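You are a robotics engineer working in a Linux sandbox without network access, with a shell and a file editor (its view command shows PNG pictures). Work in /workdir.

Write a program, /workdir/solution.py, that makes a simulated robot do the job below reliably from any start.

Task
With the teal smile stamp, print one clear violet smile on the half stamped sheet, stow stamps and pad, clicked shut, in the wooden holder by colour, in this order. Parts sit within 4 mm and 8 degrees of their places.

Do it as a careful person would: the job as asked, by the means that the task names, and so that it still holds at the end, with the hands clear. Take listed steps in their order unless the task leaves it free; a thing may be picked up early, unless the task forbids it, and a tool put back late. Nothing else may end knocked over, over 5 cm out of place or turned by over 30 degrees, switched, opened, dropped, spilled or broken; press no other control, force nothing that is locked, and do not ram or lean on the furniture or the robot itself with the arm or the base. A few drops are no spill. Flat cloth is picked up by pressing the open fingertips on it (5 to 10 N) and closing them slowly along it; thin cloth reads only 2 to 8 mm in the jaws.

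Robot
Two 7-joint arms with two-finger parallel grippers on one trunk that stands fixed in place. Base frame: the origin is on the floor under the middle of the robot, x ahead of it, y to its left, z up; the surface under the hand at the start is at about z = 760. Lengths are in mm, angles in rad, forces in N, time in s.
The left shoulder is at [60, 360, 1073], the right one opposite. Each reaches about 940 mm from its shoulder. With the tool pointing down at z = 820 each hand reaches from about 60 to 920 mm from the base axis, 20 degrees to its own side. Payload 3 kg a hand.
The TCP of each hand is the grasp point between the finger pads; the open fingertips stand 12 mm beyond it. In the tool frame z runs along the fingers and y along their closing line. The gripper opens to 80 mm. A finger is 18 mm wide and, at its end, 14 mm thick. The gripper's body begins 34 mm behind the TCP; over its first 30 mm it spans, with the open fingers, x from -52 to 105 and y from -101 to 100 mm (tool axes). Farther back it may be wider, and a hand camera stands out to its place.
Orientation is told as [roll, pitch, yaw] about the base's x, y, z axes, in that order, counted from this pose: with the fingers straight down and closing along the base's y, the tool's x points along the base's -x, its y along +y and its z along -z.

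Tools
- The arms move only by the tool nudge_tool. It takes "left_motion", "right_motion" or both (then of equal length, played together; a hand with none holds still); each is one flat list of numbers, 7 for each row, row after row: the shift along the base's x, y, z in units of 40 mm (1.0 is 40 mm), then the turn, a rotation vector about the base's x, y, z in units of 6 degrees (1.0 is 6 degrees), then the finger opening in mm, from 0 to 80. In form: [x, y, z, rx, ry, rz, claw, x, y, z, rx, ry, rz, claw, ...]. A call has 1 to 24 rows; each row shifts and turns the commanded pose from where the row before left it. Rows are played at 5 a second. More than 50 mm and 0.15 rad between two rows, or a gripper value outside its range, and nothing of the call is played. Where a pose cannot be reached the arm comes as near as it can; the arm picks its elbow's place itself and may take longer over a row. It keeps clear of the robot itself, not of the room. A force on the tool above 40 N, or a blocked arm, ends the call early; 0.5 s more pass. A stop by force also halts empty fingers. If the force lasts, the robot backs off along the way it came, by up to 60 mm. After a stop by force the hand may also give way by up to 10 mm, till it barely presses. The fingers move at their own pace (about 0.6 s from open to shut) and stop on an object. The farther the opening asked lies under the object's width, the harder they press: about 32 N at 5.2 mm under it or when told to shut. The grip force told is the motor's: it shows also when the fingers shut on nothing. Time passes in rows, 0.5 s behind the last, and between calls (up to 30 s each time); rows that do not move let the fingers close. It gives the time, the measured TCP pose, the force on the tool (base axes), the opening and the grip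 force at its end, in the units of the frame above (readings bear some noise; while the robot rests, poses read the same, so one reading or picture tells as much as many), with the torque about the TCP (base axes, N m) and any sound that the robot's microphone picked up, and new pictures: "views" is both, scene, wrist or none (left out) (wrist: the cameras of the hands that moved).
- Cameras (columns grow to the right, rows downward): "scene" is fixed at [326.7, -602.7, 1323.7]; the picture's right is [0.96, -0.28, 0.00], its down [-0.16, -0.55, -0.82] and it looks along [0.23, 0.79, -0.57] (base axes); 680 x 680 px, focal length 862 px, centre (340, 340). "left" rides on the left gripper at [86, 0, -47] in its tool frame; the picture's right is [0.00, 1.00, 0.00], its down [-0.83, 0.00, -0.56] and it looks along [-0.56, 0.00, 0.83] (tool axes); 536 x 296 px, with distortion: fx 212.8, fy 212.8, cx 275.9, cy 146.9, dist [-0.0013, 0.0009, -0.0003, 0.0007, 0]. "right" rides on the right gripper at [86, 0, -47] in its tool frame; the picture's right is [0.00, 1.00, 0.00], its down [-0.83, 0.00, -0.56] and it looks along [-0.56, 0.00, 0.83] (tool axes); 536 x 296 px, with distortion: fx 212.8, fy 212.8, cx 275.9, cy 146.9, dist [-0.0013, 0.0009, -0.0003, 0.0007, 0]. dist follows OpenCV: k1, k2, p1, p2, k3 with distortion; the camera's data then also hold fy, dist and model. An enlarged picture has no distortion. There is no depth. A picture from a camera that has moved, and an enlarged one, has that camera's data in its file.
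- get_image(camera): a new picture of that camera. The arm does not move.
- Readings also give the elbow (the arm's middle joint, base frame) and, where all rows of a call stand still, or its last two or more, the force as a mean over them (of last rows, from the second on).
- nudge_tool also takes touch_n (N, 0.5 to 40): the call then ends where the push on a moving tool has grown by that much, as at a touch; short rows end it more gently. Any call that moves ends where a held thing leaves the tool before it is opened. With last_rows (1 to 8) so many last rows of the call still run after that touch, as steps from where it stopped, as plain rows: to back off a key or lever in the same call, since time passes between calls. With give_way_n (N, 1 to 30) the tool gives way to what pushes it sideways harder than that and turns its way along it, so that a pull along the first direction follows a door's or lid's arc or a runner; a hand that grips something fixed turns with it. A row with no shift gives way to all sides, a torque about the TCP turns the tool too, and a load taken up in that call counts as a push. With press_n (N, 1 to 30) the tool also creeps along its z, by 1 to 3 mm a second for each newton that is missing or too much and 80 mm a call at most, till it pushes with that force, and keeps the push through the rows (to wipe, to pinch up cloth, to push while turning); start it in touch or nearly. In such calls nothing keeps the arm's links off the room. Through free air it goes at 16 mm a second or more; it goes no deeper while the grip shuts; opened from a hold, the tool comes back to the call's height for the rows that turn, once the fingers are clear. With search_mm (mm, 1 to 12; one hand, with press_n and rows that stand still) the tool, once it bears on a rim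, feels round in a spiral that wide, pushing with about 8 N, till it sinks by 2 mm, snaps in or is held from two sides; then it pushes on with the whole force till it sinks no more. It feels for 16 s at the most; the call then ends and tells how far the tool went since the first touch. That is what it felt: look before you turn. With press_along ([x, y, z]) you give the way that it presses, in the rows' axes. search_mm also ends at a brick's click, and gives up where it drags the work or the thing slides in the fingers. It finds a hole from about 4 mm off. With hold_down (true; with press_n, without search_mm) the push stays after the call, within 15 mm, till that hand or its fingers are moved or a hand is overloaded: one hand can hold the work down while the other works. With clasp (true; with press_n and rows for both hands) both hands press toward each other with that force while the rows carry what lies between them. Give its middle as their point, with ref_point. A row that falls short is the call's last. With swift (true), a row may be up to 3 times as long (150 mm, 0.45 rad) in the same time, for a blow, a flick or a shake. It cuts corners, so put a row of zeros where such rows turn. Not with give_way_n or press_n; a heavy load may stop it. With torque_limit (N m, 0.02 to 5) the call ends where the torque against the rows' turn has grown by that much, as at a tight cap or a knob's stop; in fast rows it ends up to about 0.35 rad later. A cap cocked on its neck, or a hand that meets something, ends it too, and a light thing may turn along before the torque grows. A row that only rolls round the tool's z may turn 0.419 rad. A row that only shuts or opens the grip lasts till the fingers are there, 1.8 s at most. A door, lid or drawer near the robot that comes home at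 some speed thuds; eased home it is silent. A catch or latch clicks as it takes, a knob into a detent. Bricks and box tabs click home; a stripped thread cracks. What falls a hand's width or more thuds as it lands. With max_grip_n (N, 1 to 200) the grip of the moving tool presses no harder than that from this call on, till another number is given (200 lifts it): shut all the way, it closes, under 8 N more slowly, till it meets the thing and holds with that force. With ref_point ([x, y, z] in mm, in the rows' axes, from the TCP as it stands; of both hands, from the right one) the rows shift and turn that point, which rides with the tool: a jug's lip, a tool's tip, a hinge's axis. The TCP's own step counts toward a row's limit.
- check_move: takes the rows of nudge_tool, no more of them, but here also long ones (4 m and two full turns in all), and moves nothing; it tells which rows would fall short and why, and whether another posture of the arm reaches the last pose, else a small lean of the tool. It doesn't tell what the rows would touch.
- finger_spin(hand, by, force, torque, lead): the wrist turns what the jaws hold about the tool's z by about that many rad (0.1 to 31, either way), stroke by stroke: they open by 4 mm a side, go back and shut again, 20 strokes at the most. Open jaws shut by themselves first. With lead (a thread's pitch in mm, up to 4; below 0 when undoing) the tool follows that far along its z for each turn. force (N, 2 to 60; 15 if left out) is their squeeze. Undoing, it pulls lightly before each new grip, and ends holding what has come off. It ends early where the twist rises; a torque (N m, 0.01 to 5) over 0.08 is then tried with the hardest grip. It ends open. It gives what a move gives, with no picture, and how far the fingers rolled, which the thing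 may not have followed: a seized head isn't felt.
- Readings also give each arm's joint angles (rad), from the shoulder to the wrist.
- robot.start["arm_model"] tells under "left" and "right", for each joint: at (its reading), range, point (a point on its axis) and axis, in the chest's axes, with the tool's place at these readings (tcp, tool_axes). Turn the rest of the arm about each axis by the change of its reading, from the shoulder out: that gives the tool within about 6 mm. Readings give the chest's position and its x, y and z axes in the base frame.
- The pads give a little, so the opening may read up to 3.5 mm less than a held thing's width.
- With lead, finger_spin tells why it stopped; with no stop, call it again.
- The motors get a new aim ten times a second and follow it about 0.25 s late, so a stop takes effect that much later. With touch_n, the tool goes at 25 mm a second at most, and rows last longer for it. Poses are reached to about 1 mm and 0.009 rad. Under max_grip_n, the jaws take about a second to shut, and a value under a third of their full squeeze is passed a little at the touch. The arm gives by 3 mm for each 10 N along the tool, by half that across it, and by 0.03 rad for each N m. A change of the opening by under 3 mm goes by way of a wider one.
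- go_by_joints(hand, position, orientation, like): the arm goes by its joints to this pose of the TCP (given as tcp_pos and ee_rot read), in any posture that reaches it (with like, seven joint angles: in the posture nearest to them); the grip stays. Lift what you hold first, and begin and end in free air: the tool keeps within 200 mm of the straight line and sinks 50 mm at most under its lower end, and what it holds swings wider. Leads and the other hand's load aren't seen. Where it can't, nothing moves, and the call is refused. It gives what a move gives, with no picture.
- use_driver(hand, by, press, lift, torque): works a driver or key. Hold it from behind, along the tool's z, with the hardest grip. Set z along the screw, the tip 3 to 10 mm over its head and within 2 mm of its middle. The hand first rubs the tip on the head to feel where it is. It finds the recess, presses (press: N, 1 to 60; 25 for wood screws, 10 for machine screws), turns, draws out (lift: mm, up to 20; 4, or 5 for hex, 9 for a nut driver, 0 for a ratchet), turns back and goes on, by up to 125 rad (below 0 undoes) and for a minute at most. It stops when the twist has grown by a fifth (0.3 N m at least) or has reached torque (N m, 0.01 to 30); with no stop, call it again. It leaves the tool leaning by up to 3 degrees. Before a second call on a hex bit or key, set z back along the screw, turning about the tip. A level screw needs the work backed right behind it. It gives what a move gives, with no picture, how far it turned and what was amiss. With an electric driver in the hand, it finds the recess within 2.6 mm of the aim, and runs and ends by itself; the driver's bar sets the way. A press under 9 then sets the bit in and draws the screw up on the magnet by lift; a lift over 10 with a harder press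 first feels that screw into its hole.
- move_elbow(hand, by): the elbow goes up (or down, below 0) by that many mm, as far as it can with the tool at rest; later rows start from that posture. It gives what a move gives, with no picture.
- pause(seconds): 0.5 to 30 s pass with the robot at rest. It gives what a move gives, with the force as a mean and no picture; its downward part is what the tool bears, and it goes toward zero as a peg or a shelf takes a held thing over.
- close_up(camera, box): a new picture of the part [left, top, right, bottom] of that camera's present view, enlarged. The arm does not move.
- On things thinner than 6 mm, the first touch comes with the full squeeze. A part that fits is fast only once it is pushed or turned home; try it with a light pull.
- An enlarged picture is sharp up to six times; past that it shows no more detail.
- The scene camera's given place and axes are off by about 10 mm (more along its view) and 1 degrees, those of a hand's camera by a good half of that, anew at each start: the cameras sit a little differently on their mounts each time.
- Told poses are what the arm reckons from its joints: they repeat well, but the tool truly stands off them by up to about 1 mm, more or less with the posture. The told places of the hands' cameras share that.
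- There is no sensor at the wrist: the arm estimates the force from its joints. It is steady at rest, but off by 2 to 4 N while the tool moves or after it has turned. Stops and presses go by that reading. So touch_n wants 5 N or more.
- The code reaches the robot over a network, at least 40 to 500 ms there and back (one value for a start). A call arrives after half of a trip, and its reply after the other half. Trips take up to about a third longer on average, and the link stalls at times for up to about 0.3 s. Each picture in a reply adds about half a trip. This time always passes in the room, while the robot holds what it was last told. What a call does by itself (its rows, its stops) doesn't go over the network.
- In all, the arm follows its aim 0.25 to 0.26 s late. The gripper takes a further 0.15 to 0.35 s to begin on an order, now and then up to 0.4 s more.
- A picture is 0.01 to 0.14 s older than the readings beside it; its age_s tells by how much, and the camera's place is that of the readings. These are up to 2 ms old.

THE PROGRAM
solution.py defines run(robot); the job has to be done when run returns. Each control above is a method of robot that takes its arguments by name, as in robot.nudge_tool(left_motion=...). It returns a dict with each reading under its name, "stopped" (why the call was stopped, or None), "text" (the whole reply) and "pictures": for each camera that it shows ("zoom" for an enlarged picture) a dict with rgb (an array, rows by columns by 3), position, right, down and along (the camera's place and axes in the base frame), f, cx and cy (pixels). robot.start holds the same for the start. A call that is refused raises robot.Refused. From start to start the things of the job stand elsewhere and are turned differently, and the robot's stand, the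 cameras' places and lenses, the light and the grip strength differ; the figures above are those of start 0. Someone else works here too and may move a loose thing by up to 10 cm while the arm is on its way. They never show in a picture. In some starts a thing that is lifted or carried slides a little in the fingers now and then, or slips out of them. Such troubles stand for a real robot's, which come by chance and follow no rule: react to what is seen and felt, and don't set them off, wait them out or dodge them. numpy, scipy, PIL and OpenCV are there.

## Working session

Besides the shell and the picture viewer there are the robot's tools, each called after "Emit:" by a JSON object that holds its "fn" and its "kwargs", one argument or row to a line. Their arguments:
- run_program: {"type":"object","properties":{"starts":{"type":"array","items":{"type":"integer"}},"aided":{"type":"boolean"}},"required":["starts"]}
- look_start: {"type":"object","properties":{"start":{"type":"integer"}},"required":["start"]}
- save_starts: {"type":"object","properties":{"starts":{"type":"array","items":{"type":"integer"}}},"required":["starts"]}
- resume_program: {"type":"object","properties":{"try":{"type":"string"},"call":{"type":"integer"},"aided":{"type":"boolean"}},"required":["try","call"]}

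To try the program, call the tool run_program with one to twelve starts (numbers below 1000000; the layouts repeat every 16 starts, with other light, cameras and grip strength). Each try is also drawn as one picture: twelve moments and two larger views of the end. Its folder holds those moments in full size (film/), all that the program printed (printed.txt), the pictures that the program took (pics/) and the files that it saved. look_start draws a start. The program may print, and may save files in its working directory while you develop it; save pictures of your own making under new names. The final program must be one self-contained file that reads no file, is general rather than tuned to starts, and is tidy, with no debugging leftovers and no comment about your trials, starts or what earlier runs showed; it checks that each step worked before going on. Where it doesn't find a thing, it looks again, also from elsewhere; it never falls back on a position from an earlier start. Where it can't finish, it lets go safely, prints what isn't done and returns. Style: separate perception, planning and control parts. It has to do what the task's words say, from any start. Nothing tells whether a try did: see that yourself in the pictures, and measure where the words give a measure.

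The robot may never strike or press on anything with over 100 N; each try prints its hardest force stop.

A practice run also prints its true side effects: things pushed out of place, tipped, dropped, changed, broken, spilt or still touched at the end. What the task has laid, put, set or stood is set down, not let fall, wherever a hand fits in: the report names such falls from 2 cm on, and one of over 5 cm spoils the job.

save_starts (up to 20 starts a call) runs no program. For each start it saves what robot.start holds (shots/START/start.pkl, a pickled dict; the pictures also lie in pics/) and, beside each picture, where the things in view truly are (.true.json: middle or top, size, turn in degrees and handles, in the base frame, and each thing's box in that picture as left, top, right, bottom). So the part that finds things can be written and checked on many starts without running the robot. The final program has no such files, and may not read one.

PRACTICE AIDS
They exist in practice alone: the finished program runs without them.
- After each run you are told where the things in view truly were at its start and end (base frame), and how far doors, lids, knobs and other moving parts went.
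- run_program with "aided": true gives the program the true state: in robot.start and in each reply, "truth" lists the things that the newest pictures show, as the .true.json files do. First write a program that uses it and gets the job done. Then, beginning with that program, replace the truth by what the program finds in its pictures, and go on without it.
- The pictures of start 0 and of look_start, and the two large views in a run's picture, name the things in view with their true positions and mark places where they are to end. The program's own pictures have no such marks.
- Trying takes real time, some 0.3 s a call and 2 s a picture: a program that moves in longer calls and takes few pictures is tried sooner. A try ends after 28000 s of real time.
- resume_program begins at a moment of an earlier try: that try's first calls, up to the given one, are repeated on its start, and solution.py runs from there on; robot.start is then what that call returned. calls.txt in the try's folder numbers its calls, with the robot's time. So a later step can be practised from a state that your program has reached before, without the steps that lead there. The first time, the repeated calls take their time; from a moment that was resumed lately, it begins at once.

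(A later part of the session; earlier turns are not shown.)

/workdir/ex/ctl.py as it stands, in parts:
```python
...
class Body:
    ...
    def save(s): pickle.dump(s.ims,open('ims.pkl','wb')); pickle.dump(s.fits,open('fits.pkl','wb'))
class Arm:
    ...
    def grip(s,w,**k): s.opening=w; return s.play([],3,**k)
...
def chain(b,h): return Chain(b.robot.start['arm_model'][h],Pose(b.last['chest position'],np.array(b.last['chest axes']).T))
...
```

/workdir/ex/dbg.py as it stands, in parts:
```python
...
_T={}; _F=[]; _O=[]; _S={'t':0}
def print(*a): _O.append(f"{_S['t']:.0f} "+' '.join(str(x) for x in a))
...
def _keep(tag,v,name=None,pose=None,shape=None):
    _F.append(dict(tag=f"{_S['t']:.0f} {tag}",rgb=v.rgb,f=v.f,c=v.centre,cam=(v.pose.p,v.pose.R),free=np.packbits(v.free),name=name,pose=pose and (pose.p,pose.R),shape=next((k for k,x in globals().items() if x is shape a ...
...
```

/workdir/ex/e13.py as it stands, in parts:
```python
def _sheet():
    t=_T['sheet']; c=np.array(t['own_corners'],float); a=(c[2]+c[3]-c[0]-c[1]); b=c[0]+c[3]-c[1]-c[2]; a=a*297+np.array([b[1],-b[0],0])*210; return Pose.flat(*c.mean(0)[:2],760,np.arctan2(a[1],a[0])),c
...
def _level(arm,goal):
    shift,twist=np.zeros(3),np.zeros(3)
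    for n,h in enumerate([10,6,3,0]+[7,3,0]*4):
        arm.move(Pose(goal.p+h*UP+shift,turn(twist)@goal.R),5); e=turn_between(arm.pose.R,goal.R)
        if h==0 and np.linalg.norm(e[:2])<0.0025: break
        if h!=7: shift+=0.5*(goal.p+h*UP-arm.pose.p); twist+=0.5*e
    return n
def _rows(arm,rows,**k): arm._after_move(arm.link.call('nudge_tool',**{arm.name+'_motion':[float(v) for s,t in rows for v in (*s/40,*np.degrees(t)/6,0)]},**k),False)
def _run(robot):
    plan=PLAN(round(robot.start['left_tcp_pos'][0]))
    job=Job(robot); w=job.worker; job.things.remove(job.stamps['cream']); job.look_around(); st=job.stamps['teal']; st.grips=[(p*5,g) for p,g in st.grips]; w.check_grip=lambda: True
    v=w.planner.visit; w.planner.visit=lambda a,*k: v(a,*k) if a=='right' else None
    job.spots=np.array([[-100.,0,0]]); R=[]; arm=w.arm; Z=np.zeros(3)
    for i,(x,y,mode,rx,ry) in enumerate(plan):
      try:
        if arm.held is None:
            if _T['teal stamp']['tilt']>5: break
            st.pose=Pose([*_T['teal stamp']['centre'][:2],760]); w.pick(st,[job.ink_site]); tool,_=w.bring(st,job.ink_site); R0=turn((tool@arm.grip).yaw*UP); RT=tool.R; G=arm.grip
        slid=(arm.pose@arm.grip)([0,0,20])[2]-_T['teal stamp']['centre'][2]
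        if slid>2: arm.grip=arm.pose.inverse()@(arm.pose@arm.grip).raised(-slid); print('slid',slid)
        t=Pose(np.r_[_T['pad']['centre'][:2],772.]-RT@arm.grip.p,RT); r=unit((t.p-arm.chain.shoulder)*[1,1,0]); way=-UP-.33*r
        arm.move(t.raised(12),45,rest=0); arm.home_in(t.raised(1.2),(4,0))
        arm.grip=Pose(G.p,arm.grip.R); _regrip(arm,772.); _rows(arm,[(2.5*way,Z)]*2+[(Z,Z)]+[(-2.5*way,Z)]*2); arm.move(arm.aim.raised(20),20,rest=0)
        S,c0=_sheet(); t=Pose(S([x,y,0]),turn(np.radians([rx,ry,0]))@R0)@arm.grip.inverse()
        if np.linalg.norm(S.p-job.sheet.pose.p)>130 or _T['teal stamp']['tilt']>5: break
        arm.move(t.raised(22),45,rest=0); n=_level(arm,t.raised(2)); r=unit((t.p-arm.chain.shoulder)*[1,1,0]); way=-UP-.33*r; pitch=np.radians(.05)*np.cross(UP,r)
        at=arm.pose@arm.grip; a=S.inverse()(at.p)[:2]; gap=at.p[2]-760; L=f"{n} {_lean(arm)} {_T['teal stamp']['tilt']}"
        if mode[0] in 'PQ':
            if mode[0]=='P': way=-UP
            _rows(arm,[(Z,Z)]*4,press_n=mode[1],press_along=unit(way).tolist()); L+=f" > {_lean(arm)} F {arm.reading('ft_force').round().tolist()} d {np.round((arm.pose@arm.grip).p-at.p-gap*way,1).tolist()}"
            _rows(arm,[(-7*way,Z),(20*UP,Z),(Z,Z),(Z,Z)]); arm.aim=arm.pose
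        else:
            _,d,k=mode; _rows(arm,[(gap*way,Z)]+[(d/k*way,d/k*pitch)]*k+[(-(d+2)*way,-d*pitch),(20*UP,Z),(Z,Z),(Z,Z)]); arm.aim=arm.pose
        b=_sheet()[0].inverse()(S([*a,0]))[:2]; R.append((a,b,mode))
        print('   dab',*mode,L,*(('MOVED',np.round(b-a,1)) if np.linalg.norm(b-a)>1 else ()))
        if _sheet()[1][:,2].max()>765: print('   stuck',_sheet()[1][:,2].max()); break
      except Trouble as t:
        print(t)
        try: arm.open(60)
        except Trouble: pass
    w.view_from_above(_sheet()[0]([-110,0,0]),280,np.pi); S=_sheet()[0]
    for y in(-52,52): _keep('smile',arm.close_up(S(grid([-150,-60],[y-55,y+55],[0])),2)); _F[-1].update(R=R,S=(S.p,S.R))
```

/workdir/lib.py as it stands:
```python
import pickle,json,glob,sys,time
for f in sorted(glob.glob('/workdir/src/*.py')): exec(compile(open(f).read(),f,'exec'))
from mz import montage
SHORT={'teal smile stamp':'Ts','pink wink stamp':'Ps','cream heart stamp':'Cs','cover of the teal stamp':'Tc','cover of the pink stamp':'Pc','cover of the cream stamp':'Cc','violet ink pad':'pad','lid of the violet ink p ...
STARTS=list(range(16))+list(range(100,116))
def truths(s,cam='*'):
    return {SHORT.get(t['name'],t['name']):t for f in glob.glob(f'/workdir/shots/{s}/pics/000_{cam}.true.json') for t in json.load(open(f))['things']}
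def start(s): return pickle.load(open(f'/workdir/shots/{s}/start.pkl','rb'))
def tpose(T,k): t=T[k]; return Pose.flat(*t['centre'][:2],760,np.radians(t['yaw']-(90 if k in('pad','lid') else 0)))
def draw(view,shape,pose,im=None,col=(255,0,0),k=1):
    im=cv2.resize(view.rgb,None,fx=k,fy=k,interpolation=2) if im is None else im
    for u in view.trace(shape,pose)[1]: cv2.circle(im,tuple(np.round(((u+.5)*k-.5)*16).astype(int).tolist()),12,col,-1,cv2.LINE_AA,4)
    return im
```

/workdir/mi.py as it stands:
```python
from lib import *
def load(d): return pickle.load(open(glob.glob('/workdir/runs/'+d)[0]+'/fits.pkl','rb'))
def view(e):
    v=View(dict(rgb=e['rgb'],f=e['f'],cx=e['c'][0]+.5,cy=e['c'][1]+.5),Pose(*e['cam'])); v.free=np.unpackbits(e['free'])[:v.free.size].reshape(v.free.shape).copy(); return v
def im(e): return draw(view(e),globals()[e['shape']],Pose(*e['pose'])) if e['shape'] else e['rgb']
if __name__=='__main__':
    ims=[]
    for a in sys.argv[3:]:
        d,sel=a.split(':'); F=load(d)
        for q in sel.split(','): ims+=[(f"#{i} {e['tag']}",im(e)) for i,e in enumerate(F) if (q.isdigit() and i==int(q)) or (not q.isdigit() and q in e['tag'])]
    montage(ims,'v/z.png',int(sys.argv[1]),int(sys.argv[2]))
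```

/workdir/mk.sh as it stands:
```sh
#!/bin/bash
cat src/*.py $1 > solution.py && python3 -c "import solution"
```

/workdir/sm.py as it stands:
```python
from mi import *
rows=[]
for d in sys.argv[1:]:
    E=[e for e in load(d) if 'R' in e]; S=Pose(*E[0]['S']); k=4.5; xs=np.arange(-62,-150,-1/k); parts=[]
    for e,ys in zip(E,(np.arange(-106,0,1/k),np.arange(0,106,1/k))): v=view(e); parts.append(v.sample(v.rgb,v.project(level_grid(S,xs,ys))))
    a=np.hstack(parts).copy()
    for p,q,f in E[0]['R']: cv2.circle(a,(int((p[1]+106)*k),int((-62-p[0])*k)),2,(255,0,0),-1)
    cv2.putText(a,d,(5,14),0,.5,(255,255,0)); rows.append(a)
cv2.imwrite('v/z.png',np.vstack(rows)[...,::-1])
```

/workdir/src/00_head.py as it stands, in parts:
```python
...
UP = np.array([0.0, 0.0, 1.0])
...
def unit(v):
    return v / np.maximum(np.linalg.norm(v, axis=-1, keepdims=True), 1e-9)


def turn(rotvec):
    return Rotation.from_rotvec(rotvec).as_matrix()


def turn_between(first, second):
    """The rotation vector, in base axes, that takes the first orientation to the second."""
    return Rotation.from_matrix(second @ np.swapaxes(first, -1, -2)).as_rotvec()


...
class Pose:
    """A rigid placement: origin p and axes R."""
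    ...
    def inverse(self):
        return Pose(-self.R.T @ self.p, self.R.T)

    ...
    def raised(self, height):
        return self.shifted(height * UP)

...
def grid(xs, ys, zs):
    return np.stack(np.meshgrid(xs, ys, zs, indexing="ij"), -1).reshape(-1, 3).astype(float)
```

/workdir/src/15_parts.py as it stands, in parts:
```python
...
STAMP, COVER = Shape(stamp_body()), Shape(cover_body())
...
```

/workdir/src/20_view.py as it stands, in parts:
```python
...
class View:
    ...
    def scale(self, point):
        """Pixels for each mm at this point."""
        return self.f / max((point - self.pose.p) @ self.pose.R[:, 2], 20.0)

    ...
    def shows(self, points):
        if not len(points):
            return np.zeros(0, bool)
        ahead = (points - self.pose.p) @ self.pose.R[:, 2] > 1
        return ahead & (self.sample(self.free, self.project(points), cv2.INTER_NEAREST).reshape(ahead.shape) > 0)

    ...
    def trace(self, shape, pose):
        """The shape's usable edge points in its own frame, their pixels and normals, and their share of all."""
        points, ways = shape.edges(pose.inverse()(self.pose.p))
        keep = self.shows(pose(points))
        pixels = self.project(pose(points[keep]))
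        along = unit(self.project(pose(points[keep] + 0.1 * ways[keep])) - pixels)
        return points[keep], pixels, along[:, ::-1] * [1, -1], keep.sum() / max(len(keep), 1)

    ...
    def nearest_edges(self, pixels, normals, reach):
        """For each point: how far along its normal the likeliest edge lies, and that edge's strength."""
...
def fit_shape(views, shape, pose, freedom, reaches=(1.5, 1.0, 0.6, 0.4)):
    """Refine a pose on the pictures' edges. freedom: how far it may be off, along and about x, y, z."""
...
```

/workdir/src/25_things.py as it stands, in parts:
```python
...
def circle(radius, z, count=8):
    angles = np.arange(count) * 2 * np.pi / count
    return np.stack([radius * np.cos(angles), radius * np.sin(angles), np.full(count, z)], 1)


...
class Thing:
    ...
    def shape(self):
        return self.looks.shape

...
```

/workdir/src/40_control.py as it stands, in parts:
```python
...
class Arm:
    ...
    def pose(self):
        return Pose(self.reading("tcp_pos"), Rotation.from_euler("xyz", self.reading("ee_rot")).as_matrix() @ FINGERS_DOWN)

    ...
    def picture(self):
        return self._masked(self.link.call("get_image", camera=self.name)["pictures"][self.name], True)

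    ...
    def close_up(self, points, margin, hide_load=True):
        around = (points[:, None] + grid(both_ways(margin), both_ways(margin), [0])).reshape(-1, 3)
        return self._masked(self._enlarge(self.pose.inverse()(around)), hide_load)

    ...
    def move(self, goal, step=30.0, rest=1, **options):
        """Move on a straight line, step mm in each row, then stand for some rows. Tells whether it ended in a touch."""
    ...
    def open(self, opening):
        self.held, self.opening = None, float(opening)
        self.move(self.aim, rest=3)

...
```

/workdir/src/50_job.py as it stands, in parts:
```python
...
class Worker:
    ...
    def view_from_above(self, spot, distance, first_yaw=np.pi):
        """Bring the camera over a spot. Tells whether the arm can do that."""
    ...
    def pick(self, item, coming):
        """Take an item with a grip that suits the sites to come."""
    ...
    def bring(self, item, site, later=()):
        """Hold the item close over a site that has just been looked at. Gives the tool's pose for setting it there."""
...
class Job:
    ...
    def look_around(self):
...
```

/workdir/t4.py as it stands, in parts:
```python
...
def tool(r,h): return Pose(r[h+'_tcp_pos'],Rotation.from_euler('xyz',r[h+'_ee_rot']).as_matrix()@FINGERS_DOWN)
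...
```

Emit:
{"fn": "run_program", "kwargs": {
  "starts": [1,6,9],
  "aided": true
}}

```text
start 1: the program ran to its end; ended at 596 s after 544 calls; force stops 0; side effects: teal stamp is still touched; picture: runs/034_start1/film.png
truly, at the start (base frame, mm): teal smile stamp middle [789.0, -122.0, 780.0], turned -82.0 degrees; half stamped sheet middle [723.0, -391.0, 760.0], its own corners [[563.0, -305.0, 760.0], [589.0, -514.0, 760.0], [884.0, -477.0, 760.0], [858.0, -269.0, 761.0]], 100% lying open; wooden stamp holder middle [762.0, 31.0, 774.0], turned -88.0 degrees; violet ink pad middle [658.0, -233.0, 766.0], turned -78.0 degrees; cover of the teal stamp middle [657.0, -111.0, 763.0], turned -172.0 degrees; cover of the pink stamp middle [630.0, -20.0, 763.0], turned 22.0 degrees; cover of the cream stamp middle [596.0, -127.0, 763.0], turned 77.0 degrees; lid of the violet ink pad middle [798.0, -207.0, 766.0], turned -108.0 degrees; pink wink stamp middle [705.0, -128.0, 780.0], turned 40.0 degrees; cream heart stamp middle [889.0, -113.0, 780.0], turned 9.0 degrees
truly, at the end (base frame, mm): teal smile stamp middle [604.0, -400.0, 954.0], turned 24.0 degrees; half stamped sheet middle [732.0, -390.0, 760.0], its own corners [[574.0, -300.0, 760.0], [594.0, -509.0, 760.0], [889.0, -481.0, 760.0], [869.0, -272.0, 761.0]], 100% lying open; wooden stamp holder middle [762.0, 31.0, 774.0], turned -88.0 degrees; violet ink pad middle [658.0, -233.0, 766.0], turned -78.0 degrees; cover of the teal stamp middle [657.0, -111.0, 763.0], turned -172.0 degrees; cover of the pink stamp middle [630.0, -20.0, 763.0], turned 22.0 degrees; cover of the cream stamp middle [596.0, -127.0, 763.0], turned 77.0 degrees; lid of the violet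 ink pad middle [798.0, -207.0, 766.0], turned -108.0 degrees; pink wink stamp middle [705.0, -128.0, 780.0], turned 40.0 degrees; cream heart stamp middle [889.0, -113.0, 780.0], turned 9.0 degrees
596 cpu 13

start 6: the program ran to its end; ended at 717 s after 591 calls; force stops 0; side effects: teal stamp is still touched; picture: runs/034_start6/film.png
truly, at the start (base frame, mm): teal smile stamp middle [732.0, 11.0, 780.0], turned -92.0 degrees; half stamped sheet middle [673.0, -241.0, 760.0], its own corners [[513.0, -155.0, 760.0], [539.0, -364.0, 760.0], [834.0, -327.0, 760.0], [808.0, -119.0, 761.0]], 100% lying open; wooden stamp holder middle [763.0, 157.0, 774.0], turned -47.0 degrees; violet ink pad middle [583.0, -57.0, 766.0], turned -92.0 degrees; cover of the teal stamp middle [568.0, 40.0, 763.0], turned -104.0 degrees; cover of the pink stamp middle [586.0, 256.0, 763.0], turned 118.0 degrees; cover of the cream stamp middle [595.0, 121.0, 763.0], turned -109.0 degrees; lid of the violet ink pad middle [786.0, -68.0, 766.0], turned -105.0 degrees; pink wink stamp middle [669.0, 25.0, 780.0], turned -5.0 degrees; cream heart stamp middle [828.0, 12.0, 780.0], turned 94.0 degrees
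truly, at the end (base frame, mm): teal smile stamp middle [542.0, -264.0, 955.0], turned 97.0 degrees; half stamped sheet middle [670.0, -263.0, 760.0], its own corners [[520.0, -161.0, 760.0], [524.0, -371.0, 760.0], [821.0, -365.0, 760.0], [817.0, -155.0, 761.0]], 100% lying open; wooden stamp holder middle [763.0, 157.0, 774.0], turned -47.0 degrees; violet ink pad middle [582.0, -57.0, 766.0], turned -92.0 degrees; cover of the teal stamp middle [568.0, 40.0, 763.0], turned -104.0 degrees; cover of the pink stamp middle [586.0, 256.0, 763.0], turned 118.0 degrees; cover of the cream stamp middle [595.0, 121.0, 763.0], turned -109.0 degrees; lid of the violet ink pad middle [786.0, -68.0, 766.0], turned -105.0 degrees; pink wink stamp middle [669.0, 25.0, 780.0], turned -5.0 degrees; cream heart stamp middle [828.0, 12.0, 780.0], turned 94.0 degrees
716 cpu 14

start 9: the program ran to its end; ended at 630 s after 546 calls; force stops 0; side effects: none; picture: runs/034_start9/film.png
truly, at the start (base frame, mm): teal smile stamp middle [749.0, -72.0, 780.0], turned -93.0 degrees; half stamped sheet middle [673.0, -341.0, 760.0], its own corners [[513.0, -255.0, 760.0], [539.0, -464.0, 760.0], [834.0, -427.0, 760.0], [808.0, -219.0, 761.0]], 100% lying open; wooden stamp holder middle [754.0, 50.0, 774.0], turned -104.0 degrees; violet ink pad middle [589.0, -144.0, 766.0], turned -93.0 degrees; cover of the teal stamp middle [605.0, -57.0, 763.0], turned -157.0 degrees; cover of the pink stamp middle [600.0, 99.0, 763.0], turned -25.0 degrees; cover of the cream stamp middle [557.0, 15.0, 763.0], turned 106.0 degrees; lid of the violet ink pad middle [735.0, -144.0, 766.0], turned -90.0 degrees; pink wink stamp middle [669.0, -74.0, 780.0], turned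 -53.0 degrees; cream heart stamp middle [873.0, -50.0, 780.0], turned 173.0 degrees
truly, at the end (base frame, mm): teal smile stamp middle [590.0, -146.0, 792.0], turned -95.0 degrees; half stamped sheet middle [661.0, -342.0, 760.0], its own corners [[504.0, -251.0, 760.0], [523.0, -460.0, 760.0], [819.0, -432.0, 760.0], [799.0, -223.0, 761.0]], 100% lying open; wooden stamp holder middle [754.0, 50.0, 774.0], turned -104.0 degrees; violet ink pad middle [590.0, -144.0, 766.0], turned -93.0 degrees; cover of the teal stamp middle [605.0, -57.0, 763.0], turned -157.0 degrees; cover of the pink stamp middle [600.0, 99.0, 763.0], turned -25.0 degrees; cover of the cream stamp middle [557.0, 15.0, 763.0], turned 106.0 degrees; lid of the violet ink pad middle [735.0, -144.0, 766.0], turned -90.0 degrees; pink wink stamp middle [669.0, -74.0, 780.0], turned -53.0 degrees; cream heart stamp middle [873.0, -50.0, 780.0], turned 173.0 degrees
361 !! STOP nudge_tool stopped in row 5 (right hand): the held thing left the tool; the commanded pose is now the measured one | 362 the teal stamp slipped out of the fingers | 385 !! STOP nudge_tool stopped in row 1 (right hand): the held thing left the tool; the commanded pose is now the measured one | 387 the teal stamp slipped out of the fingers | 415 not found: teal stamp | 444 not found: teal stamp | 475 not found: teal stamp | 505 not found: teal stamp | 534 not found: teal stamp | 564 not found: teal stamp | 592 not found: teal stamp | 622 not found: teal stamp | 629 cpu 24
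```

```bash
cd /workdir; cat > t12.py <<'E'
from mi import *
class Outline:
    def __init__(s,p,w): s.points,s.ways=p,w
    def edges(s,eye): return s.points,s.ways
def learn(v,shape,pose):
    P,W=shape.edges(pose.inverse()(v.pose.p)); k=v.shows(pose(P))&((P[:,2]>39)|(P[:,2]<13))&(P[:,2]>2.05); P,W=P[k],W[k]
    o=Outline(P,W); _,px,n,_=v.trace(o,pose); off,st=v.nearest_edges(px,n,.4*v.scale(pose.p))
    depth=(pose(P)-v.pose.p)@v.pose.R[:,2]; sh=np.c_[n*(off*depth/v.f)[:,None],0*off]@v.pose.R.T
    k=st>.5; return Outline((P+sh@pose.R)[k],W[k])
if __name__=='__main__':
  for d in sys.argv[1:]:
    L=''
    for e in load(d):
        if 'G' not in e: continue
        v=view(e); T=Pose(*e['tool']); tag=e['tag'].split()[1]
        if tag=='ref':
            G=Pose(*e['G']); G=Pose(G.p,T.R.T@turn((T@G).yaw*UP)); f=fit_shape([v],STAMP,G,[1,1,1,1e-5,1e-5,1e-5]); G=G0=f.pose; O=learn(v,STAMP,G); print('ref',np.round(G.p,2),'%.2f'%f.support,len(O.points),'yaw %.0f'%np.degrees(T.yaw)); continue
        f=fit_shape([v],O,G0,[.3,.5,.3,.03,.03,1e-4],(1.,.6,.4,.3,.3)); G=f.pose; r=np.degrees(turn_between(G0.R,G.R)); W=np.degrees(np.cross(UP,(T@G).R[:,2]))
        L+=' %s r%.2f p%.2f'%(tag[:4],r[0],r[1])+(' d%s'%np.round(G.p-G0.p,2) if tag in('shut','over') else '')+(' W %.2f %.2f(%d)'%(*W[:2],e['truth']['teal stamp']['tilt']) if tag in('over','pressed') else '')
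        if 'moved' in e: L+=' %s %s %s'%(e['mode'][0],np.round(e['moved']) if np.linalg.norm(e['moved'])>1 else '','UP' if e['up']>765 else '')
        if 'moved' in e or tag=='carried': print(L.replace('0.','.').replace('  ',' ')); L=''
E
python3 t12.py 034_start1 034_start6 034_start9; grep -hE "stuck|slid|slip|CRASH" runs/034*/out.txt; python3 sm.py 034_start1 034_start6 034_start9
```

```text
ref [ 0.52  0.43 30.82] 0.87 123 yaw -146
 shut r-.13 p.05 d[-.05 -.26 -.24] lift r-.10 p.09 carr r-.18 p-.02
 over r-.13 p.07 d[-.06 -.25 -.16] W .10 -.08(0) pres r-.10 p.13 W .12 -.18(0) P 
 over r-.01 p.07 d[-.04 -.29 -.12] W -.06 -.08(0) pres r-.00 p.04 W .19 -.38(0) Q 
 over r-.02 p-.01 d[-.05 -.28 -.08] W -.03 -.06(0) D 
ref [ 0.36 -0.26 30.87] 0.90 127 yaw 158
 shut r-.32 p-.38 d[-.28 .43 -.37] lift r-.31 p-.39 carr r-.21 p-.38
 over r-.36 p-.29 d[-.34 .43 -.27] W -.11 .00(0) pres r-.33 p-.27 W -.09 -.16(0) P [-1. .] 
 over r-.23 p-.29 d[-.32 .34 -.24] W -.12 -.14(0) pres r-.23 p-.25 W -.45 -.25(0) Q [ 1. -.] 
 over r-.32 p-.33 d[-.35 .41 -.2 ] W -.03 .11(0) D 
ref [ 0.08 -0.07 30.27] 0.92 112 yaw 157
 shut r.61 p-.29 d[-.13 .04 -.21] lift r.61 p-.32 carr r.59 p-.33
 over r.59 p-.27 d[-.17 .04 -.14] W -.08 .19(0) pres r.54 p-.27 W -.09 -.21(0) P [-2. -3.] 
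 over r.53 p-.29 d[-.17 .07 -.11] W -.21 .13(0) pres r.54 p-.40 W -.34 -.30(0) Q [-9. -3.] 
 over r.46 p-.30 d[-.17 .09 -.06] W .03 .12(0) D 
ref [-0.49  0.04 31.17] 0.90 125 yaw 158
 shut r.04 p.05 d[-.09 .15 -.38] lift r.06 p.06 carr r-.02 p.11
 over r.04 p.18 d[-.13 .15 -.28] W .10 .15(0) pres r.07 p.19 W .08 .02(0) P 
 over r.09 p.17 d[-.11 .1 -.28] W .02 .06(0) pres r.07 p.21 W .05 -.08(0) Q 
 over r.07 p.13 d[-.13 .14 -.2 ] W .12 .30(0) D 
ref [ 0.47 -0.47 30.74] 0.91 124 yaw 158
 shut r.06 p.02 d[ .01 .56 -.14] lift r.06 p.02 carr r-.02 p.05
 over r.05 p.07 d[-.04 .56 -.04] W .09 .17(0) pres r.08 p.08 W .04 -.01(0) P 
 over r.08 p.09 d[-.01 .53 -.04] W -.03 .08(0) pres r.05 p.16 W -.08 -.26(0) Q 
 over r.05 p.23 d[.01 .56 .02] W .13 .20(0) D 
ref [-0.65 -0.07 31.5 ] 0.92 133 yaw 157
 shut r.00 p.18 d[-.58 .23 -.39] lift r-.04 p.39 carr r.15 p.48
 over r-.04 p.26 d[-.58 .28 -.32] W -.28 .16(0) pres r.12 p.20 W -.47 .11(0) P 
 over r.06 p.21 d[-.59 .23 -.3 ] W -.55 .19(0) pres r.10 p.24 W -.35 .04(0) Q [1. 1.] 
 over r-.05 p.09 d[-.62 .25 -.23] W -.35 .15(0) D 
ref [ 0.63  0.28 31.16] 0.90 136 yaw 157
 shut r-.06 p.05 d[-.04 -.19 -.25] lift r-.06 p.02 carr r-.16 p.02
 over r-.03 p.07 d[-.11 -.21 -.16] W .07 .03(0) pres r-.03 p.12 W -.01 -.22(0) P 
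 over r-.06 p.05 d[-.11 -.19 -.14] W .12 -.04(0) pres r-.04 p.04 W .06 -.32(0) Q 
 over r-.05 p.03 d[-.1 -.19 -.11] W .05 -.01(0) D [2. 2.] 
ref [3.000e-02 2.300e-01 3.141e+01] 0.87 90 yaw -146
 shut r.01 p.03 d[-.07 -.24 -.14] lift r.02 p.01 carr r-.01 p.03
 over r-.05 p.15 d[-.14 -.21 .01] W -.13 .28(0) pres r-.02 p.15 W -.12 .10(0) P [-4. 7.] 
 over r-.07 p.11 d[-.1 -.2  .01] W .01 .22(0) pres r-.02 p-.01 W -.00 -.12(0) Q [-4. 4.] 
 over r-.13 p.22 d[-.13 -.17 .1 ] W -.20 .29(0) D 
ref [-0.52  0.27 30.67] 0.90 77 yaw 169
 shut r-.02 p.18 d[ .08 -.25 -.06] lift r-.02 p.12 carr r.03 p.16
 over r-.05 p.39 d[-.02 -.24 .1 ] W -.17 .24(0) pres r-.07 p.51 W -.25 .12(0) P 
 over r-.02 p.34 d[ .02 -.27 .1 ] W -.33 .11(0) pres r.01 p.45 W -.37 -.17(0) Q 
 over r.03 p.30 d[ .01 -.29 .12] W -.24 .19(0) D 
ref [-0.2  -0.32 31.38] 0.89 91 yaw 168
 shut r.08 p.09 d[.47 .43 .04] lift r.08 p.06 carr r.15 p.14
 over r.09 p.17 d[.36 .41 .17] W -.19 .03(0) pres r.00 p.48 W -.34 .16(0) P 
 over r.04 p.32 d[.38 .43 .23] W -.29 .15(0) pres r.06 p.32 W -.30 -.08(0) Q 
 over r.06 p.39 d[.39 .42 .26] W -.48 .19(0) D [ 1. -2.] 
ref [ 0.33 -0.46 31.52] 0.93 94 yaw 169
 shut r-.02 p.13 d[-.02 .54 -.2 ] lift r-.02 p.09 carr r.07 p.25
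 over r-.00 p.49 d[-.11 .53 .04] W .09 .09(1) pres r-.04 p.70 W -.13 .14(0) P 
 over r.01 p.60 d[-.06 .52 .06] W -.52 .20(0) pres r-.01 p.63 W -.22 .29(0) Q 
 over r-.02 p.64 d[-.05 .53 .09] W -.45 .26(0) D 
ref [ 0.15 -0.52 31.18] 0.89 90 yaw 169
 shut r-.95 p-1.18 d[-.3  .8 -.22] lift r-.94 p-1.24 carr r-.08 p.29
 over r-.09 p.48 d[-.07 .68 -.04] W -.26 .49(0) pres r-.04 p.71 W -.52 .39(0) P [-6. -3.] 
 over r-.01 p.24 d[ .02 .61 -.15] W -.26 .05(0) pres r-.03 p.33 W -.20 -.11(0) Q 
 over r-.06 p.48 d[-.03 .67 .02] W -.52 .28(0) D 
ref [ 0.46  0.19 30.99] 0.90 89 yaw 169
 shut r-.22 p.13 d[ .  -.08 -.12] lift r-.22 p.08 carr r-.16 p.14
 over r-.16 p.36 d[-.05 -.1 -. ] W -.17 .38(0) pres r-.16 p.38 W -.14 .28(0) P [-4. 3.] 
 over r-.14 p.39 d[-.01 -.12 .02] W -.22 .38(0) pres r-.19 p.62 W -.25 .33(0) Q [-4. 2.] UP
 over r-.04 p.27 d[ .01 -.17 -. ] W -.14 .27(0) D [-2. 2.] 
ref [-0.08 -0.23 31.33] 0.93 90 yaw 169
 shut r.19 p.19 d[-.02 .16 -.15] lift r.20 p.13 carr r.27 p.24
 over r.21 p.39 d[-.07 .15 -.02] W -.52 .02(0) pres r.23 p.63 W -.60 -.08(0) P 
 over r.17 p.45 d[-.01 .16 .02] W -.11 .14(0) pres r.18 p.47 W -.10 -.14(0) Q 
 over r.14 p.56 d[.  .17 .08] W -.43 .26(0) D 
ref [-0.34  0.31 31.47] 0.90 124 yaw -146
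 shut r-.31 p.01 d[ .01 -.07 -.18] lift r-.30 p.03 carr r-.31 p.05
 over r-.38 p.00 d[-.02 .  -.11] W .10 -.06(0) pres r-.40 p.06 W .06 -.15(0) P 
 over r-.35 p.10 d[-.03 -.03 -.06] W .09 .47(0) pres r-.32 p.09 W .06 .07(0) Q 
 over r-.43 p-.25 d[.05 .27 .09] W .47 .03(0) D [ 5. -2.] 
ref [1.000e-02 2.900e-01 3.166e+01] 0.68 86 yaw 157
 shut r.25 p-.34 d[-.69 -.16 -.32] lift r.43 p.04 carr r.51 p.17
 over r.44 p-.23 d[-.65 -.2 -.26] W -.06 -.45(0) pres r.48 p-.06 W -.18 -.57(0) P 
 over r.48 p-.15 d[-.59 -.22 -.26] W -.15 -.45(0) pres r.58 p.01 W .05 -.89(0) Q 
 over r.43 p-.24 d[-.63 -.2 -.22] W -.00 -.65(0) D [ 7. -2.] 
ref [-0.1  -0.11 31.49] 0.94 131 yaw 157
 shut r-.14 p.02 d[-.1  .34 -.26] lift r-.15 p.03 carr r-.12 p.05
 over r-.07 p.13 d[-.13 .28 -.19] W .01 .07(0) pres r-.14 p.21 W -.10 .01(0) P 
 over r-.16 p.13 d[-.13 .34 -.16] W .04 .15(0) pres r-.13 p.22 W -.05 -.15(0) Q [ 1. -1.] 
 over r-.16 p.24 d[-.13 .34 -.12] W -.15 .11(0) D 
ref [-3.400e-01  2.000e-02  3.198e+01] 0.94 137 yaw 157
 shut r-.11 p.01 d[ .  .21 -.17] lift r-.11 p.02 carr r-.04 p.03
 over r-.10 p.07 d[-.08 .2 -.08] W -.13 .17(0) pres r-.18 p.16 W -.16 .01(0) P 
 over r-.06 p.08 d[-.06 .17 -.08] W -.17 -.05(0) pres r-.07 p.15 W -.31 -.35(0) Q 
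ref [ 0.12  0.32 30.8 ] 0.86 111 yaw -169
584    stuck 785.0
585    stuck 785.0
588    stuck 785.0
590    stuck 785.0
362 the teal stamp slipped out of the fingers
387 the teal stamp slipped out of the fingers
```

View /workdir/v/z.png

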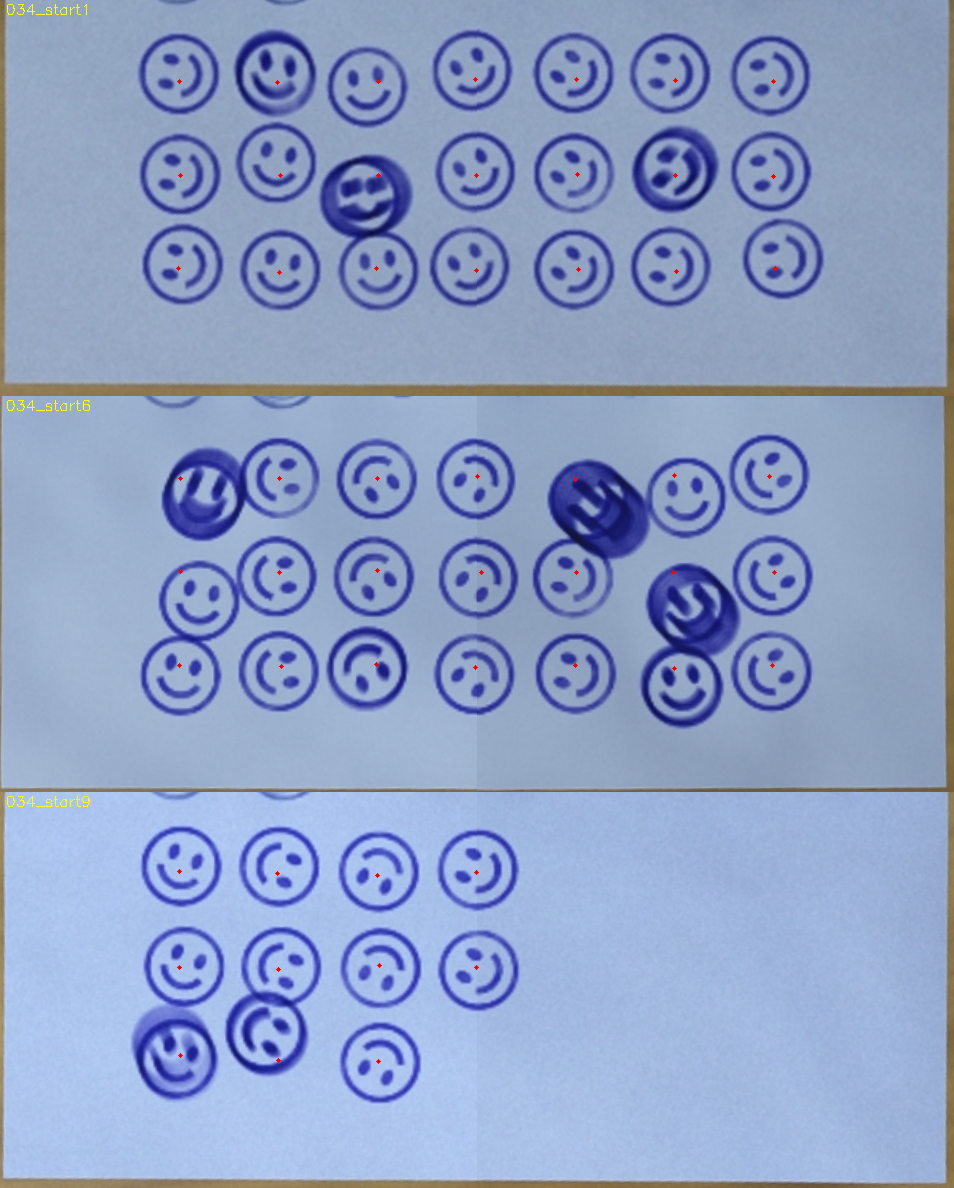

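```bash
cd /workdir && python3 - <<'E'
s=open('ex/e13.py').read()
s=s[:s.index('def _run')]+'''def _run(robot):
    plan=PLAN(round(robot.start['left_tcp_pos'][0]))
    job=Job(robot); w=job.worker; job.things.remove(job.stamps['cream']); job.look_around(); st=job.stamps['teal']; st.grips=st.grips[:2]; w.check_grip=lambda: True
    v=w.planner.visit; w.planner.visit=lambda a,*k: v(a,*k) if a=='right' else None
    job.spots=np.array([[-100.,0,0]]); R=[]; arm=w.arm; Z=np.zeros(3); D=[]
    for i,(x,y,yaw,mode,rx,ry) in enumerate(plan):
      try:
        if arm.held is None:
            if _T['teal stamp']['tilt']>5 or _T['teal stamp']['centre'][2]>783: break
            st.pose=Pose([*_T['teal stamp']['centre'][:2],760]); w.pick(st,[job.print_site]); tool,_=w.bring(st,job.print_site); Y0=(tool@arm.grip).yaw
        slid=(arm.pose@arm.grip)([0,0,20])[2]-_T['teal stamp']['centre'][2]
        if slid>2 or _T['teal stamp']['tilt']>1: print('slid',slid); break
        S,c0=_sheet(); t=Pose(S([x,y,0]),turn(np.radians([rx,ry,0]))@turn((Y0+np.radians(yaw))*UP))@arm.grip.inverse()
        if S.p[0]-job.sheet.pose.p[0]<-50 or S.p[1]-job.sheet.pose.p[1]>50 or np.linalg.norm(S.p-job.sheet.pose.p)>130: break
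        arm.move(t.raised(17),45,rest=0); n=_level(arm,t.raised(2)); r=unit((t.p-arm.chain.shoulder)*[1,1,0]); way=-UP-.33*r; pitch=np.radians(.05)*np.cross(UP,r)
        at=arm.pose@arm.grip; a=S.inverse()(at.p)[:2]; gap=at.p[2]-760; d=dict(a=a,true=S.inverse()(_T['teal stamp']['centre'])[:2],yaw=_T['teal stamp']['yaw']-np.degrees(S.yaw),lean=np.degrees(np.cross(UP,at.R[:,2]))[:2],mode=mode,syaw=S.yaw,tyaw=yaw)
        DO(arm,mode,gap,way,pitch); arm.aim=arm.pose
        d.update(moved=_sheet()[0].inverse()(S([*a,0]))[:2]-a,up=_T['sheet']['top_z']); D.append(d); R.append((a,a,mode))
        for k in range(8):
            if _T['sheet']['top_z']<765: break
            print('   stuck',_T['sheet']['top_z']); FREE(arm,k); arm.picture()
        else: break
      except Trouble as t:
        print(t)
        try: arm.open(60)
        except Trouble: pass
    pickle.dump(D,open('dabs.pkl','wb')); print('dabs',len(D),'moved',sum(np.linalg.norm(d['moved'])>1 for d in D))
    w.view_from_above(_sheet()[0]([-110,0,0]),280,np.pi); S=_sheet()[0]
    for y in(-52,52): _keep('smile',arm.close_up(S(grid([-150,-60],[y-55,y+55],[0])),2)); _F[-1].update(R=R,S=(S.p,S.R))
'''
open('ex/e15.py','w').write(s)
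E
cat > ex/p.py <<'E'
def PLAN(k):
    g=np.random.default_rng(k); Y=list(range(-60,61,5)); Y=Y[12:]+Y[::-1]+Y+Y[:12:-1]
    return [(g.uniform(-125,-70),g.uniform(-35,35),y,('D',3.5,2),.25*np.cos(2.4*i),.25*np.sin(2.4*i)) for i,y in enumerate(Y)]
def DO(arm,mode,gap,way,pitch):
    Z=np.zeros(3); _,d,k=mode; _rows(arm,[(gap*way,Z)]+[(d/k*way,d/k*pitch)]*k+[(-(d+2)*way,-d*pitch),(16*UP,Z),(Z,Z),(Z,Z)])
def FREE(arm,k):
    Z=np.zeros(3)
    if k<2: _rows(arm,[(Z,.3*UP),(Z,-.3*UP),(Z,-.3*UP),(Z,.3*UP),(Z,Z)])
    elif k<4: _rows(arm,[(40*UP,Z),(-40*UP,Z),(Z,Z)])
    else: _rows(arm,[(Z,.12*arm.aim.R[:,1])]*3+[(Z,Z)]*2+[(Z,-.12*arm.aim.R[:,1])]*3)
E
./mk.sh "ex/dbg.py ex/e15.py ex/p.py"
cat > t13.py <<'E'
import pickle,glob,sys,numpy as np,cv2
im=np.full((700,1100,3),255,np.uint8); row=0
for a in sys.argv[1:]:
  for f in sorted(glob.glob(f'runs/{a}/dabs.pkl')):
    D=pickle.load(open(f,'rb')); cv2.putText(im,f[5:-9],(0,row*50+12),0,.4,(0,0,0))
    for i,d in enumerate(D):
        m=np.linalg.norm(d['moved']); c=(255,0,255) if d['up']>765 else (0,0,255) if m>1 else (0,160,0); r=int(3+min(m,8)*.6)
        cv2.circle(im,(int(d['yaw']%360*3),row*50+15+i*30//len(D)),r,c,-1)
        p=np.array([(d['a'][1]+45)*6,300+(-62-d['a'][0])*6]); cv2.circle(im,p.astype(int),r,c,-1)
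        q=np.array([830-d['lean'][0]*300,500-d['lean'][1]*300]); cv2.circle(im,q.astype(int),r,c,-1)
        if m>1:
            for o in(p,q): cv2.line(im,o.astype(int),(o+4*d['moved'][::-1]*[1,-1]).astype(int),c)
    row+=1
for y in range(0,361,45): cv2.putText(im,str(y),(y*3,285),0,.4,(0,0,0)); cv2.line(im,(y*3,0),(y*3,270),(200,200,200))
cv2.imwrite('v/z.png',im)
E
```

```text
(no output)
```

Emit:
{"fn": "run_program", "kwargs": {
  "starts": [1,6,10],
  "aided": true
}}

```text
start 1: the program ran to its end; ended at 789 s after 684 calls; force stops 0; side effects: teal stamp is still touched; picture: runs/035_start1/film.png
truly, at the start (base frame, mm): teal smile stamp middle [789.0, -122.0, 780.0], turned -82.0 degrees; half stamped sheet middle [723.0, -391.0, 760.0], its own corners [[563.0, -305.0, 760.0], [589.0, -514.0, 760.0], [884.0, -477.0, 760.0], [858.0, -269.0, 761.0]], 100% lying open; wooden stamp holder middle [762.0, 31.0, 774.0], turned -88.0 degrees; violet ink pad middle [658.0, -233.0, 766.0], turned -78.0 degrees; cover of the teal stamp middle [657.0, -111.0, 763.0], turned -172.0 degrees; cover of the pink stamp middle [630.0, -20.0, 763.0], turned 22.0 degrees; cover of the cream stamp middle [596.0, -127.0, 763.0], turned 77.0 degrees; lid of the violet ink pad middle [798.0, -207.0, 766.0], turned -108.0 degrees; pink wink stamp middle [705.0, -128.0, 780.0], turned 40.0 degrees; cream heart stamp middle [889.0, -113.0, 780.0], turned 9.0 degrees
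truly, at the end (base frame, mm): teal smile stamp middle [599.0, -401.0, 953.0], turned 48.0 degrees; half stamped sheet middle [726.0, -391.0, 760.0], its own corners [[568.0, -301.0, 760.0], [588.0, -510.0, 760.0], [884.0, -481.0, 760.0], [863.0, -272.0, 761.0]], 100% lying open; wooden stamp holder middle [762.0, 31.0, 774.0], turned -88.0 degrees; violet ink pad middle [658.0, -233.0, 766.0], turned -78.0 degrees; cover of the teal stamp middle [657.0, -111.0, 763.0], turned -172.0 degrees; cover of the pink stamp middle [630.0, -20.0, 763.0], turned 22.0 degrees; cover of the cream stamp middle [596.0, -127.0, 763.0], turned 77.0 degrees; lid of the violet ink pad middle [798.0, -207.0, 766.0], turned -108.0 degrees; pink wink stamp middle [705.0, -128.0, 780.0], turned 40.0 degrees; cream heart stamp middle [889.0, -113.0, 780.0], turned 9.0 degrees
781 slid 2.1008624369001154 | 781 dabs 53 moved 11 | 788 cpu 6

start 6: the program ran to its end; ended at 620 s after 505 calls; force stops 0; side effects: stamped sheet was pushed out of place; teal stamp is still touched; picture: runs/035_start6/film.png
truly, at the start (base frame, mm): teal smile stamp middle [732.0, 11.0, 780.0], turned -92.0 degrees; half stamped sheet middle [673.0, -241.0, 760.0], its own corners [[513.0, -155.0, 760.0], [539.0, -364.0, 760.0], [834.0, -327.0, 760.0], [808.0, -119.0, 761.0]], 100% lying open; wooden stamp holder middle [763.0, 157.0, 774.0], turned -47.0 degrees; violet ink pad middle [583.0, -57.0, 766.0], turned -92.0 degrees; cover of the teal stamp middle [568.0, 40.0, 763.0], turned -104.0 degrees; cover of the pink stamp middle [586.0, 256.0, 763.0], turned 118.0 degrees; cover of the cream stamp middle [595.0, 121.0, 763.0], turned -109.0 degrees; lid of the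 violet ink pad middle [786.0, -68.0, 766.0], turned -105.0 degrees; pink wink stamp middle [669.0, 25.0, 780.0], turned -5.0 degrees; cream heart stamp middle [828.0, 12.0, 780.0], turned 94.0 degrees
truly, at the end (base frame, mm): teal smile stamp middle [509.0, -338.0, 955.0], turned 55.0 degrees; half stamped sheet middle [622.0, -284.0, 760.0], its own corners [[441.0, -268.0, 756.0], [546.0, -449.0, 760.0], [803.0, -300.0, 760.0], [697.0, -119.0, 761.0]], 100% lying open; wooden stamp holder middle [763.0, 157.0, 774.0], turned -47.0 degrees; violet ink pad middle [583.0, -57.0, 766.0], turned -92.0 degrees; cover of the teal stamp middle [568.0, 40.0, 763.0], turned -104.0 degrees; cover of the pink stamp middle [586.0, 256.0, 763.0], turned 118.0 degrees; cover of the cream stamp middle [595.0, 121.0, 763.0], turned -109.0 degrees; lid of the violet ink pad middle [786.0, -68.0, 766.0], turned -105.0 degrees; pink wink stamp middle [669.0, 25.0, 780.0], turned -5.0 degrees; cream heart stamp middle [828.0, 12.0, 780.0], turned 94.0 degrees
610 dabs 36 moved 17 | 619 cpu 6

start 10: the program ran to its end; ended at 592 s after 553 calls; force stops 0; side effects: stamped sheet was pushed out of place; teal stamp is still touched; picture: runs/035_start10/film.png
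truly, at the start (base frame, mm): teal smile stamp middle [741.0, 37.0, 780.0], turned -174.0 degrees; half stamped sheet middle [673.0, -241.0, 760.0], its own corners [[513.0, -155.0, 760.0], [539.0, -364.0, 760.0], [834.0, -327.0, 760.0], [808.0, -119.0, 761.0]], 100% lying open; wooden stamp holder middle [694.0, 162.0, 774.0], turned -95.0 degrees; violet ink pad middle [633.0, -59.0, 766.0], turned -105.0 degrees; cover of the teal stamp middle [596.0, 26.0, 763.0], turned -83.0 degrees; cover of the pink stamp middle [671.0, 281.0, 763.0], turned -6.0 degrees; cover of the cream stamp middle [541.0, 13.0, 763.0], turned 55.0 degrees; lid of the violet ink pad middle [789.0, -59.0, 766.0], turned -99.0 degrees; pink wink stamp middle [683.0, 44.0, 780.0], turned 17.0 degrees; cream heart stamp middle [813.0, 57.0, 780.0], turned 179.0 degrees
truly, at the end (base frame, mm): teal smile stamp middle [496.0, -193.0, 948.0], turned -179.0 degrees; half stamped sheet middle [620.0, -223.0, 760.0], its own corners [[496.0, -90.0, 760.0], [454.0, -296.0, 759.0], [745.0, -355.0, 760.0], [787.0, -149.0, 761.0]], 100% lying open; wooden stamp holder middle [694.0, 162.0, 774.0], turned -95.0 degrees; violet ink pad middle [633.0, -59.0, 766.0], turned -105.0 degrees; cover of the teal stamp middle [596.0, 26.0, 763.0], turned -83.0 degrees; cover of the pink stamp middle [671.0, 281.0, 763.0], turned -6.0 degrees; cover of the cream stamp middle [541.0, 13.0, 763.0], turned 55.0 degrees; lid of the violet ink pad middle [789.0, -59.0, 766.0], turned -99.0 degrees; pink wink stamp middle [683.0, 44.0, 780.0], turned 17.0 degrees; cream heart stamp middle [813.0, 57.0, 780.0], turned 179.0 degrees
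582 dabs 39 moved 17 | 591 cpu 6
```

```bash
cd /workdir; python3 t13.py '035*'; grep -E "stuck" runs/035*/out.txt | cut -c9- | tr '\n' ' ' | cut -c1-1500
```

```text
_start6/out.txt:70    stuck 781.0 
```

View /workdir/v/z.png

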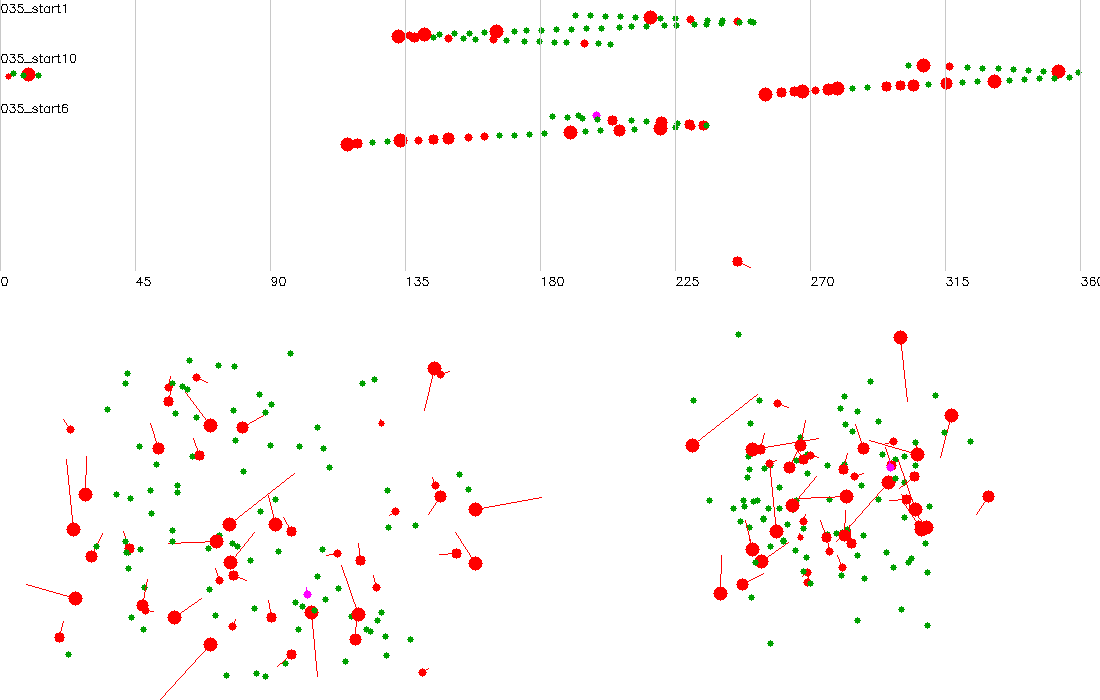

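```bash
cd /workdir && cat > t14.py <<'E'
import pickle,glob,numpy as np
A=[]
for k,f in enumerate(sorted(glob.glob('runs/0[123]*/fits.pkl'))):
    try: D=[(d['a'],d['a']+d['moved']) for d in pickle.load(open(f.replace('fits','dabs'),'rb'))]
    except FileNotFoundError:
        E=[e for e in pickle.load(open(f,'rb')) if isinstance(e,dict) and 'R' in e]
        D=[r[:2] for r in E[0]['R']] if E else []
    if len(D)>5 and f[5:8] not in('030','031'):
        m=np.array([np.linalg.norm(b-a)>1.5 for a,b in D]); print(f[5:-9],len(D),m.sum(),end=' | '); A+=[(*a,*b,mm,mm-m.mean(),int(f[5:8])) for (a,b),mm in zip(D,m)]
A=np.array(A); np.save('dabs.npy',A); print(len(A))
for name,B in (('all',A),('035',A[A[:,6]==35])):
  for ax,L in((0,297),(1,210)):
    o=[]
    for n in range(4,31):
        z=(B[:,5]*np.exp(2j*np.pi*(B[:,ax]+L/2)*n/L)).sum()/np.sqrt((B[:,5]**2).sum()/2)
        M=B[B[:,4]>0]; e=np.exp(2j*np.pi*(M[:,2+ax]+L/2)*n/L).sum()/np.sqrt(len(M)/2)
        if abs(z)>2.3 or abs(e)>2.6: o.append(f'n{n}({L/n:.0f}) z{abs(z):.1f}@{np.degrees(np.angle(z)):.0f} e{abs(e):.1f}@{np.degrees(np.angle(e)):.0f}')
    print(name,'xy'[ax],o)
E
python3 t14.py
```

```text
022_start1 24 13 | 022_start6 24 6 | 026_start1 6 2 | 026_start6 6 3 | 027_start5 16 13 | 027_start6 16 10 | 032_start1 14 2 | 032_start5 14 7 | 032_start6 14 1 | 034_start1 21 4 | 034_start6 21 7 | 034_start9 11 2 | 035_start1 53 11 | 035_start10 39 16 | 035_start6 36 17 | 315
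all x ['n4(74) z1.2@137 e4.0@-136', 'n7(42) z0.7@-36 e2.9@-141', 'n8(37) z0.4@43 e3.3@-76', 'n9(33) z0.3@136 e3.0@-0', 'n10(30) z0.3@-139 e2.8@88', 'n11(27) z0.3@-68 e3.0@175', 'n12(25) z0.2@-2 e3.3@-110', 'n13(23) z0.1@85 e3.1@-42', 'n14(21) z0.2@-82 e2.6@23']
all y ['n10(21) z2.4@165 e1.7@156', 'n18(12) z1.6@111 e3.4@43', 'n19(11) z1.7@-93 e2.7@-169', 'n24(9) z1.1@70 e3.2@28']
035 x ['n4(74) z1.1@161 e3.7@-118', 'n10(30) z0.9@142 e2.7@155', 'n11(27) z0.6@-166 e2.7@-141']
035 y ['n6(35) z2.5@-52 e0.4@-109', 'n10(21) z3.1@159 e1.4@89', 'n11(19) z2.5@-28 e0.3@-46', 'n17(12) z2.4@-64 e1.7@-117', 'n18(12) z3.2@108 e1.4@61', 'n19(11) z3.0@-74 e0.7@142', 'n23(9) z0.0@164 e2.7@178', 'n24(9) z0.2@-26 e3.3@-6', 'n25(8) z0.4@100 e2.7@173']
```

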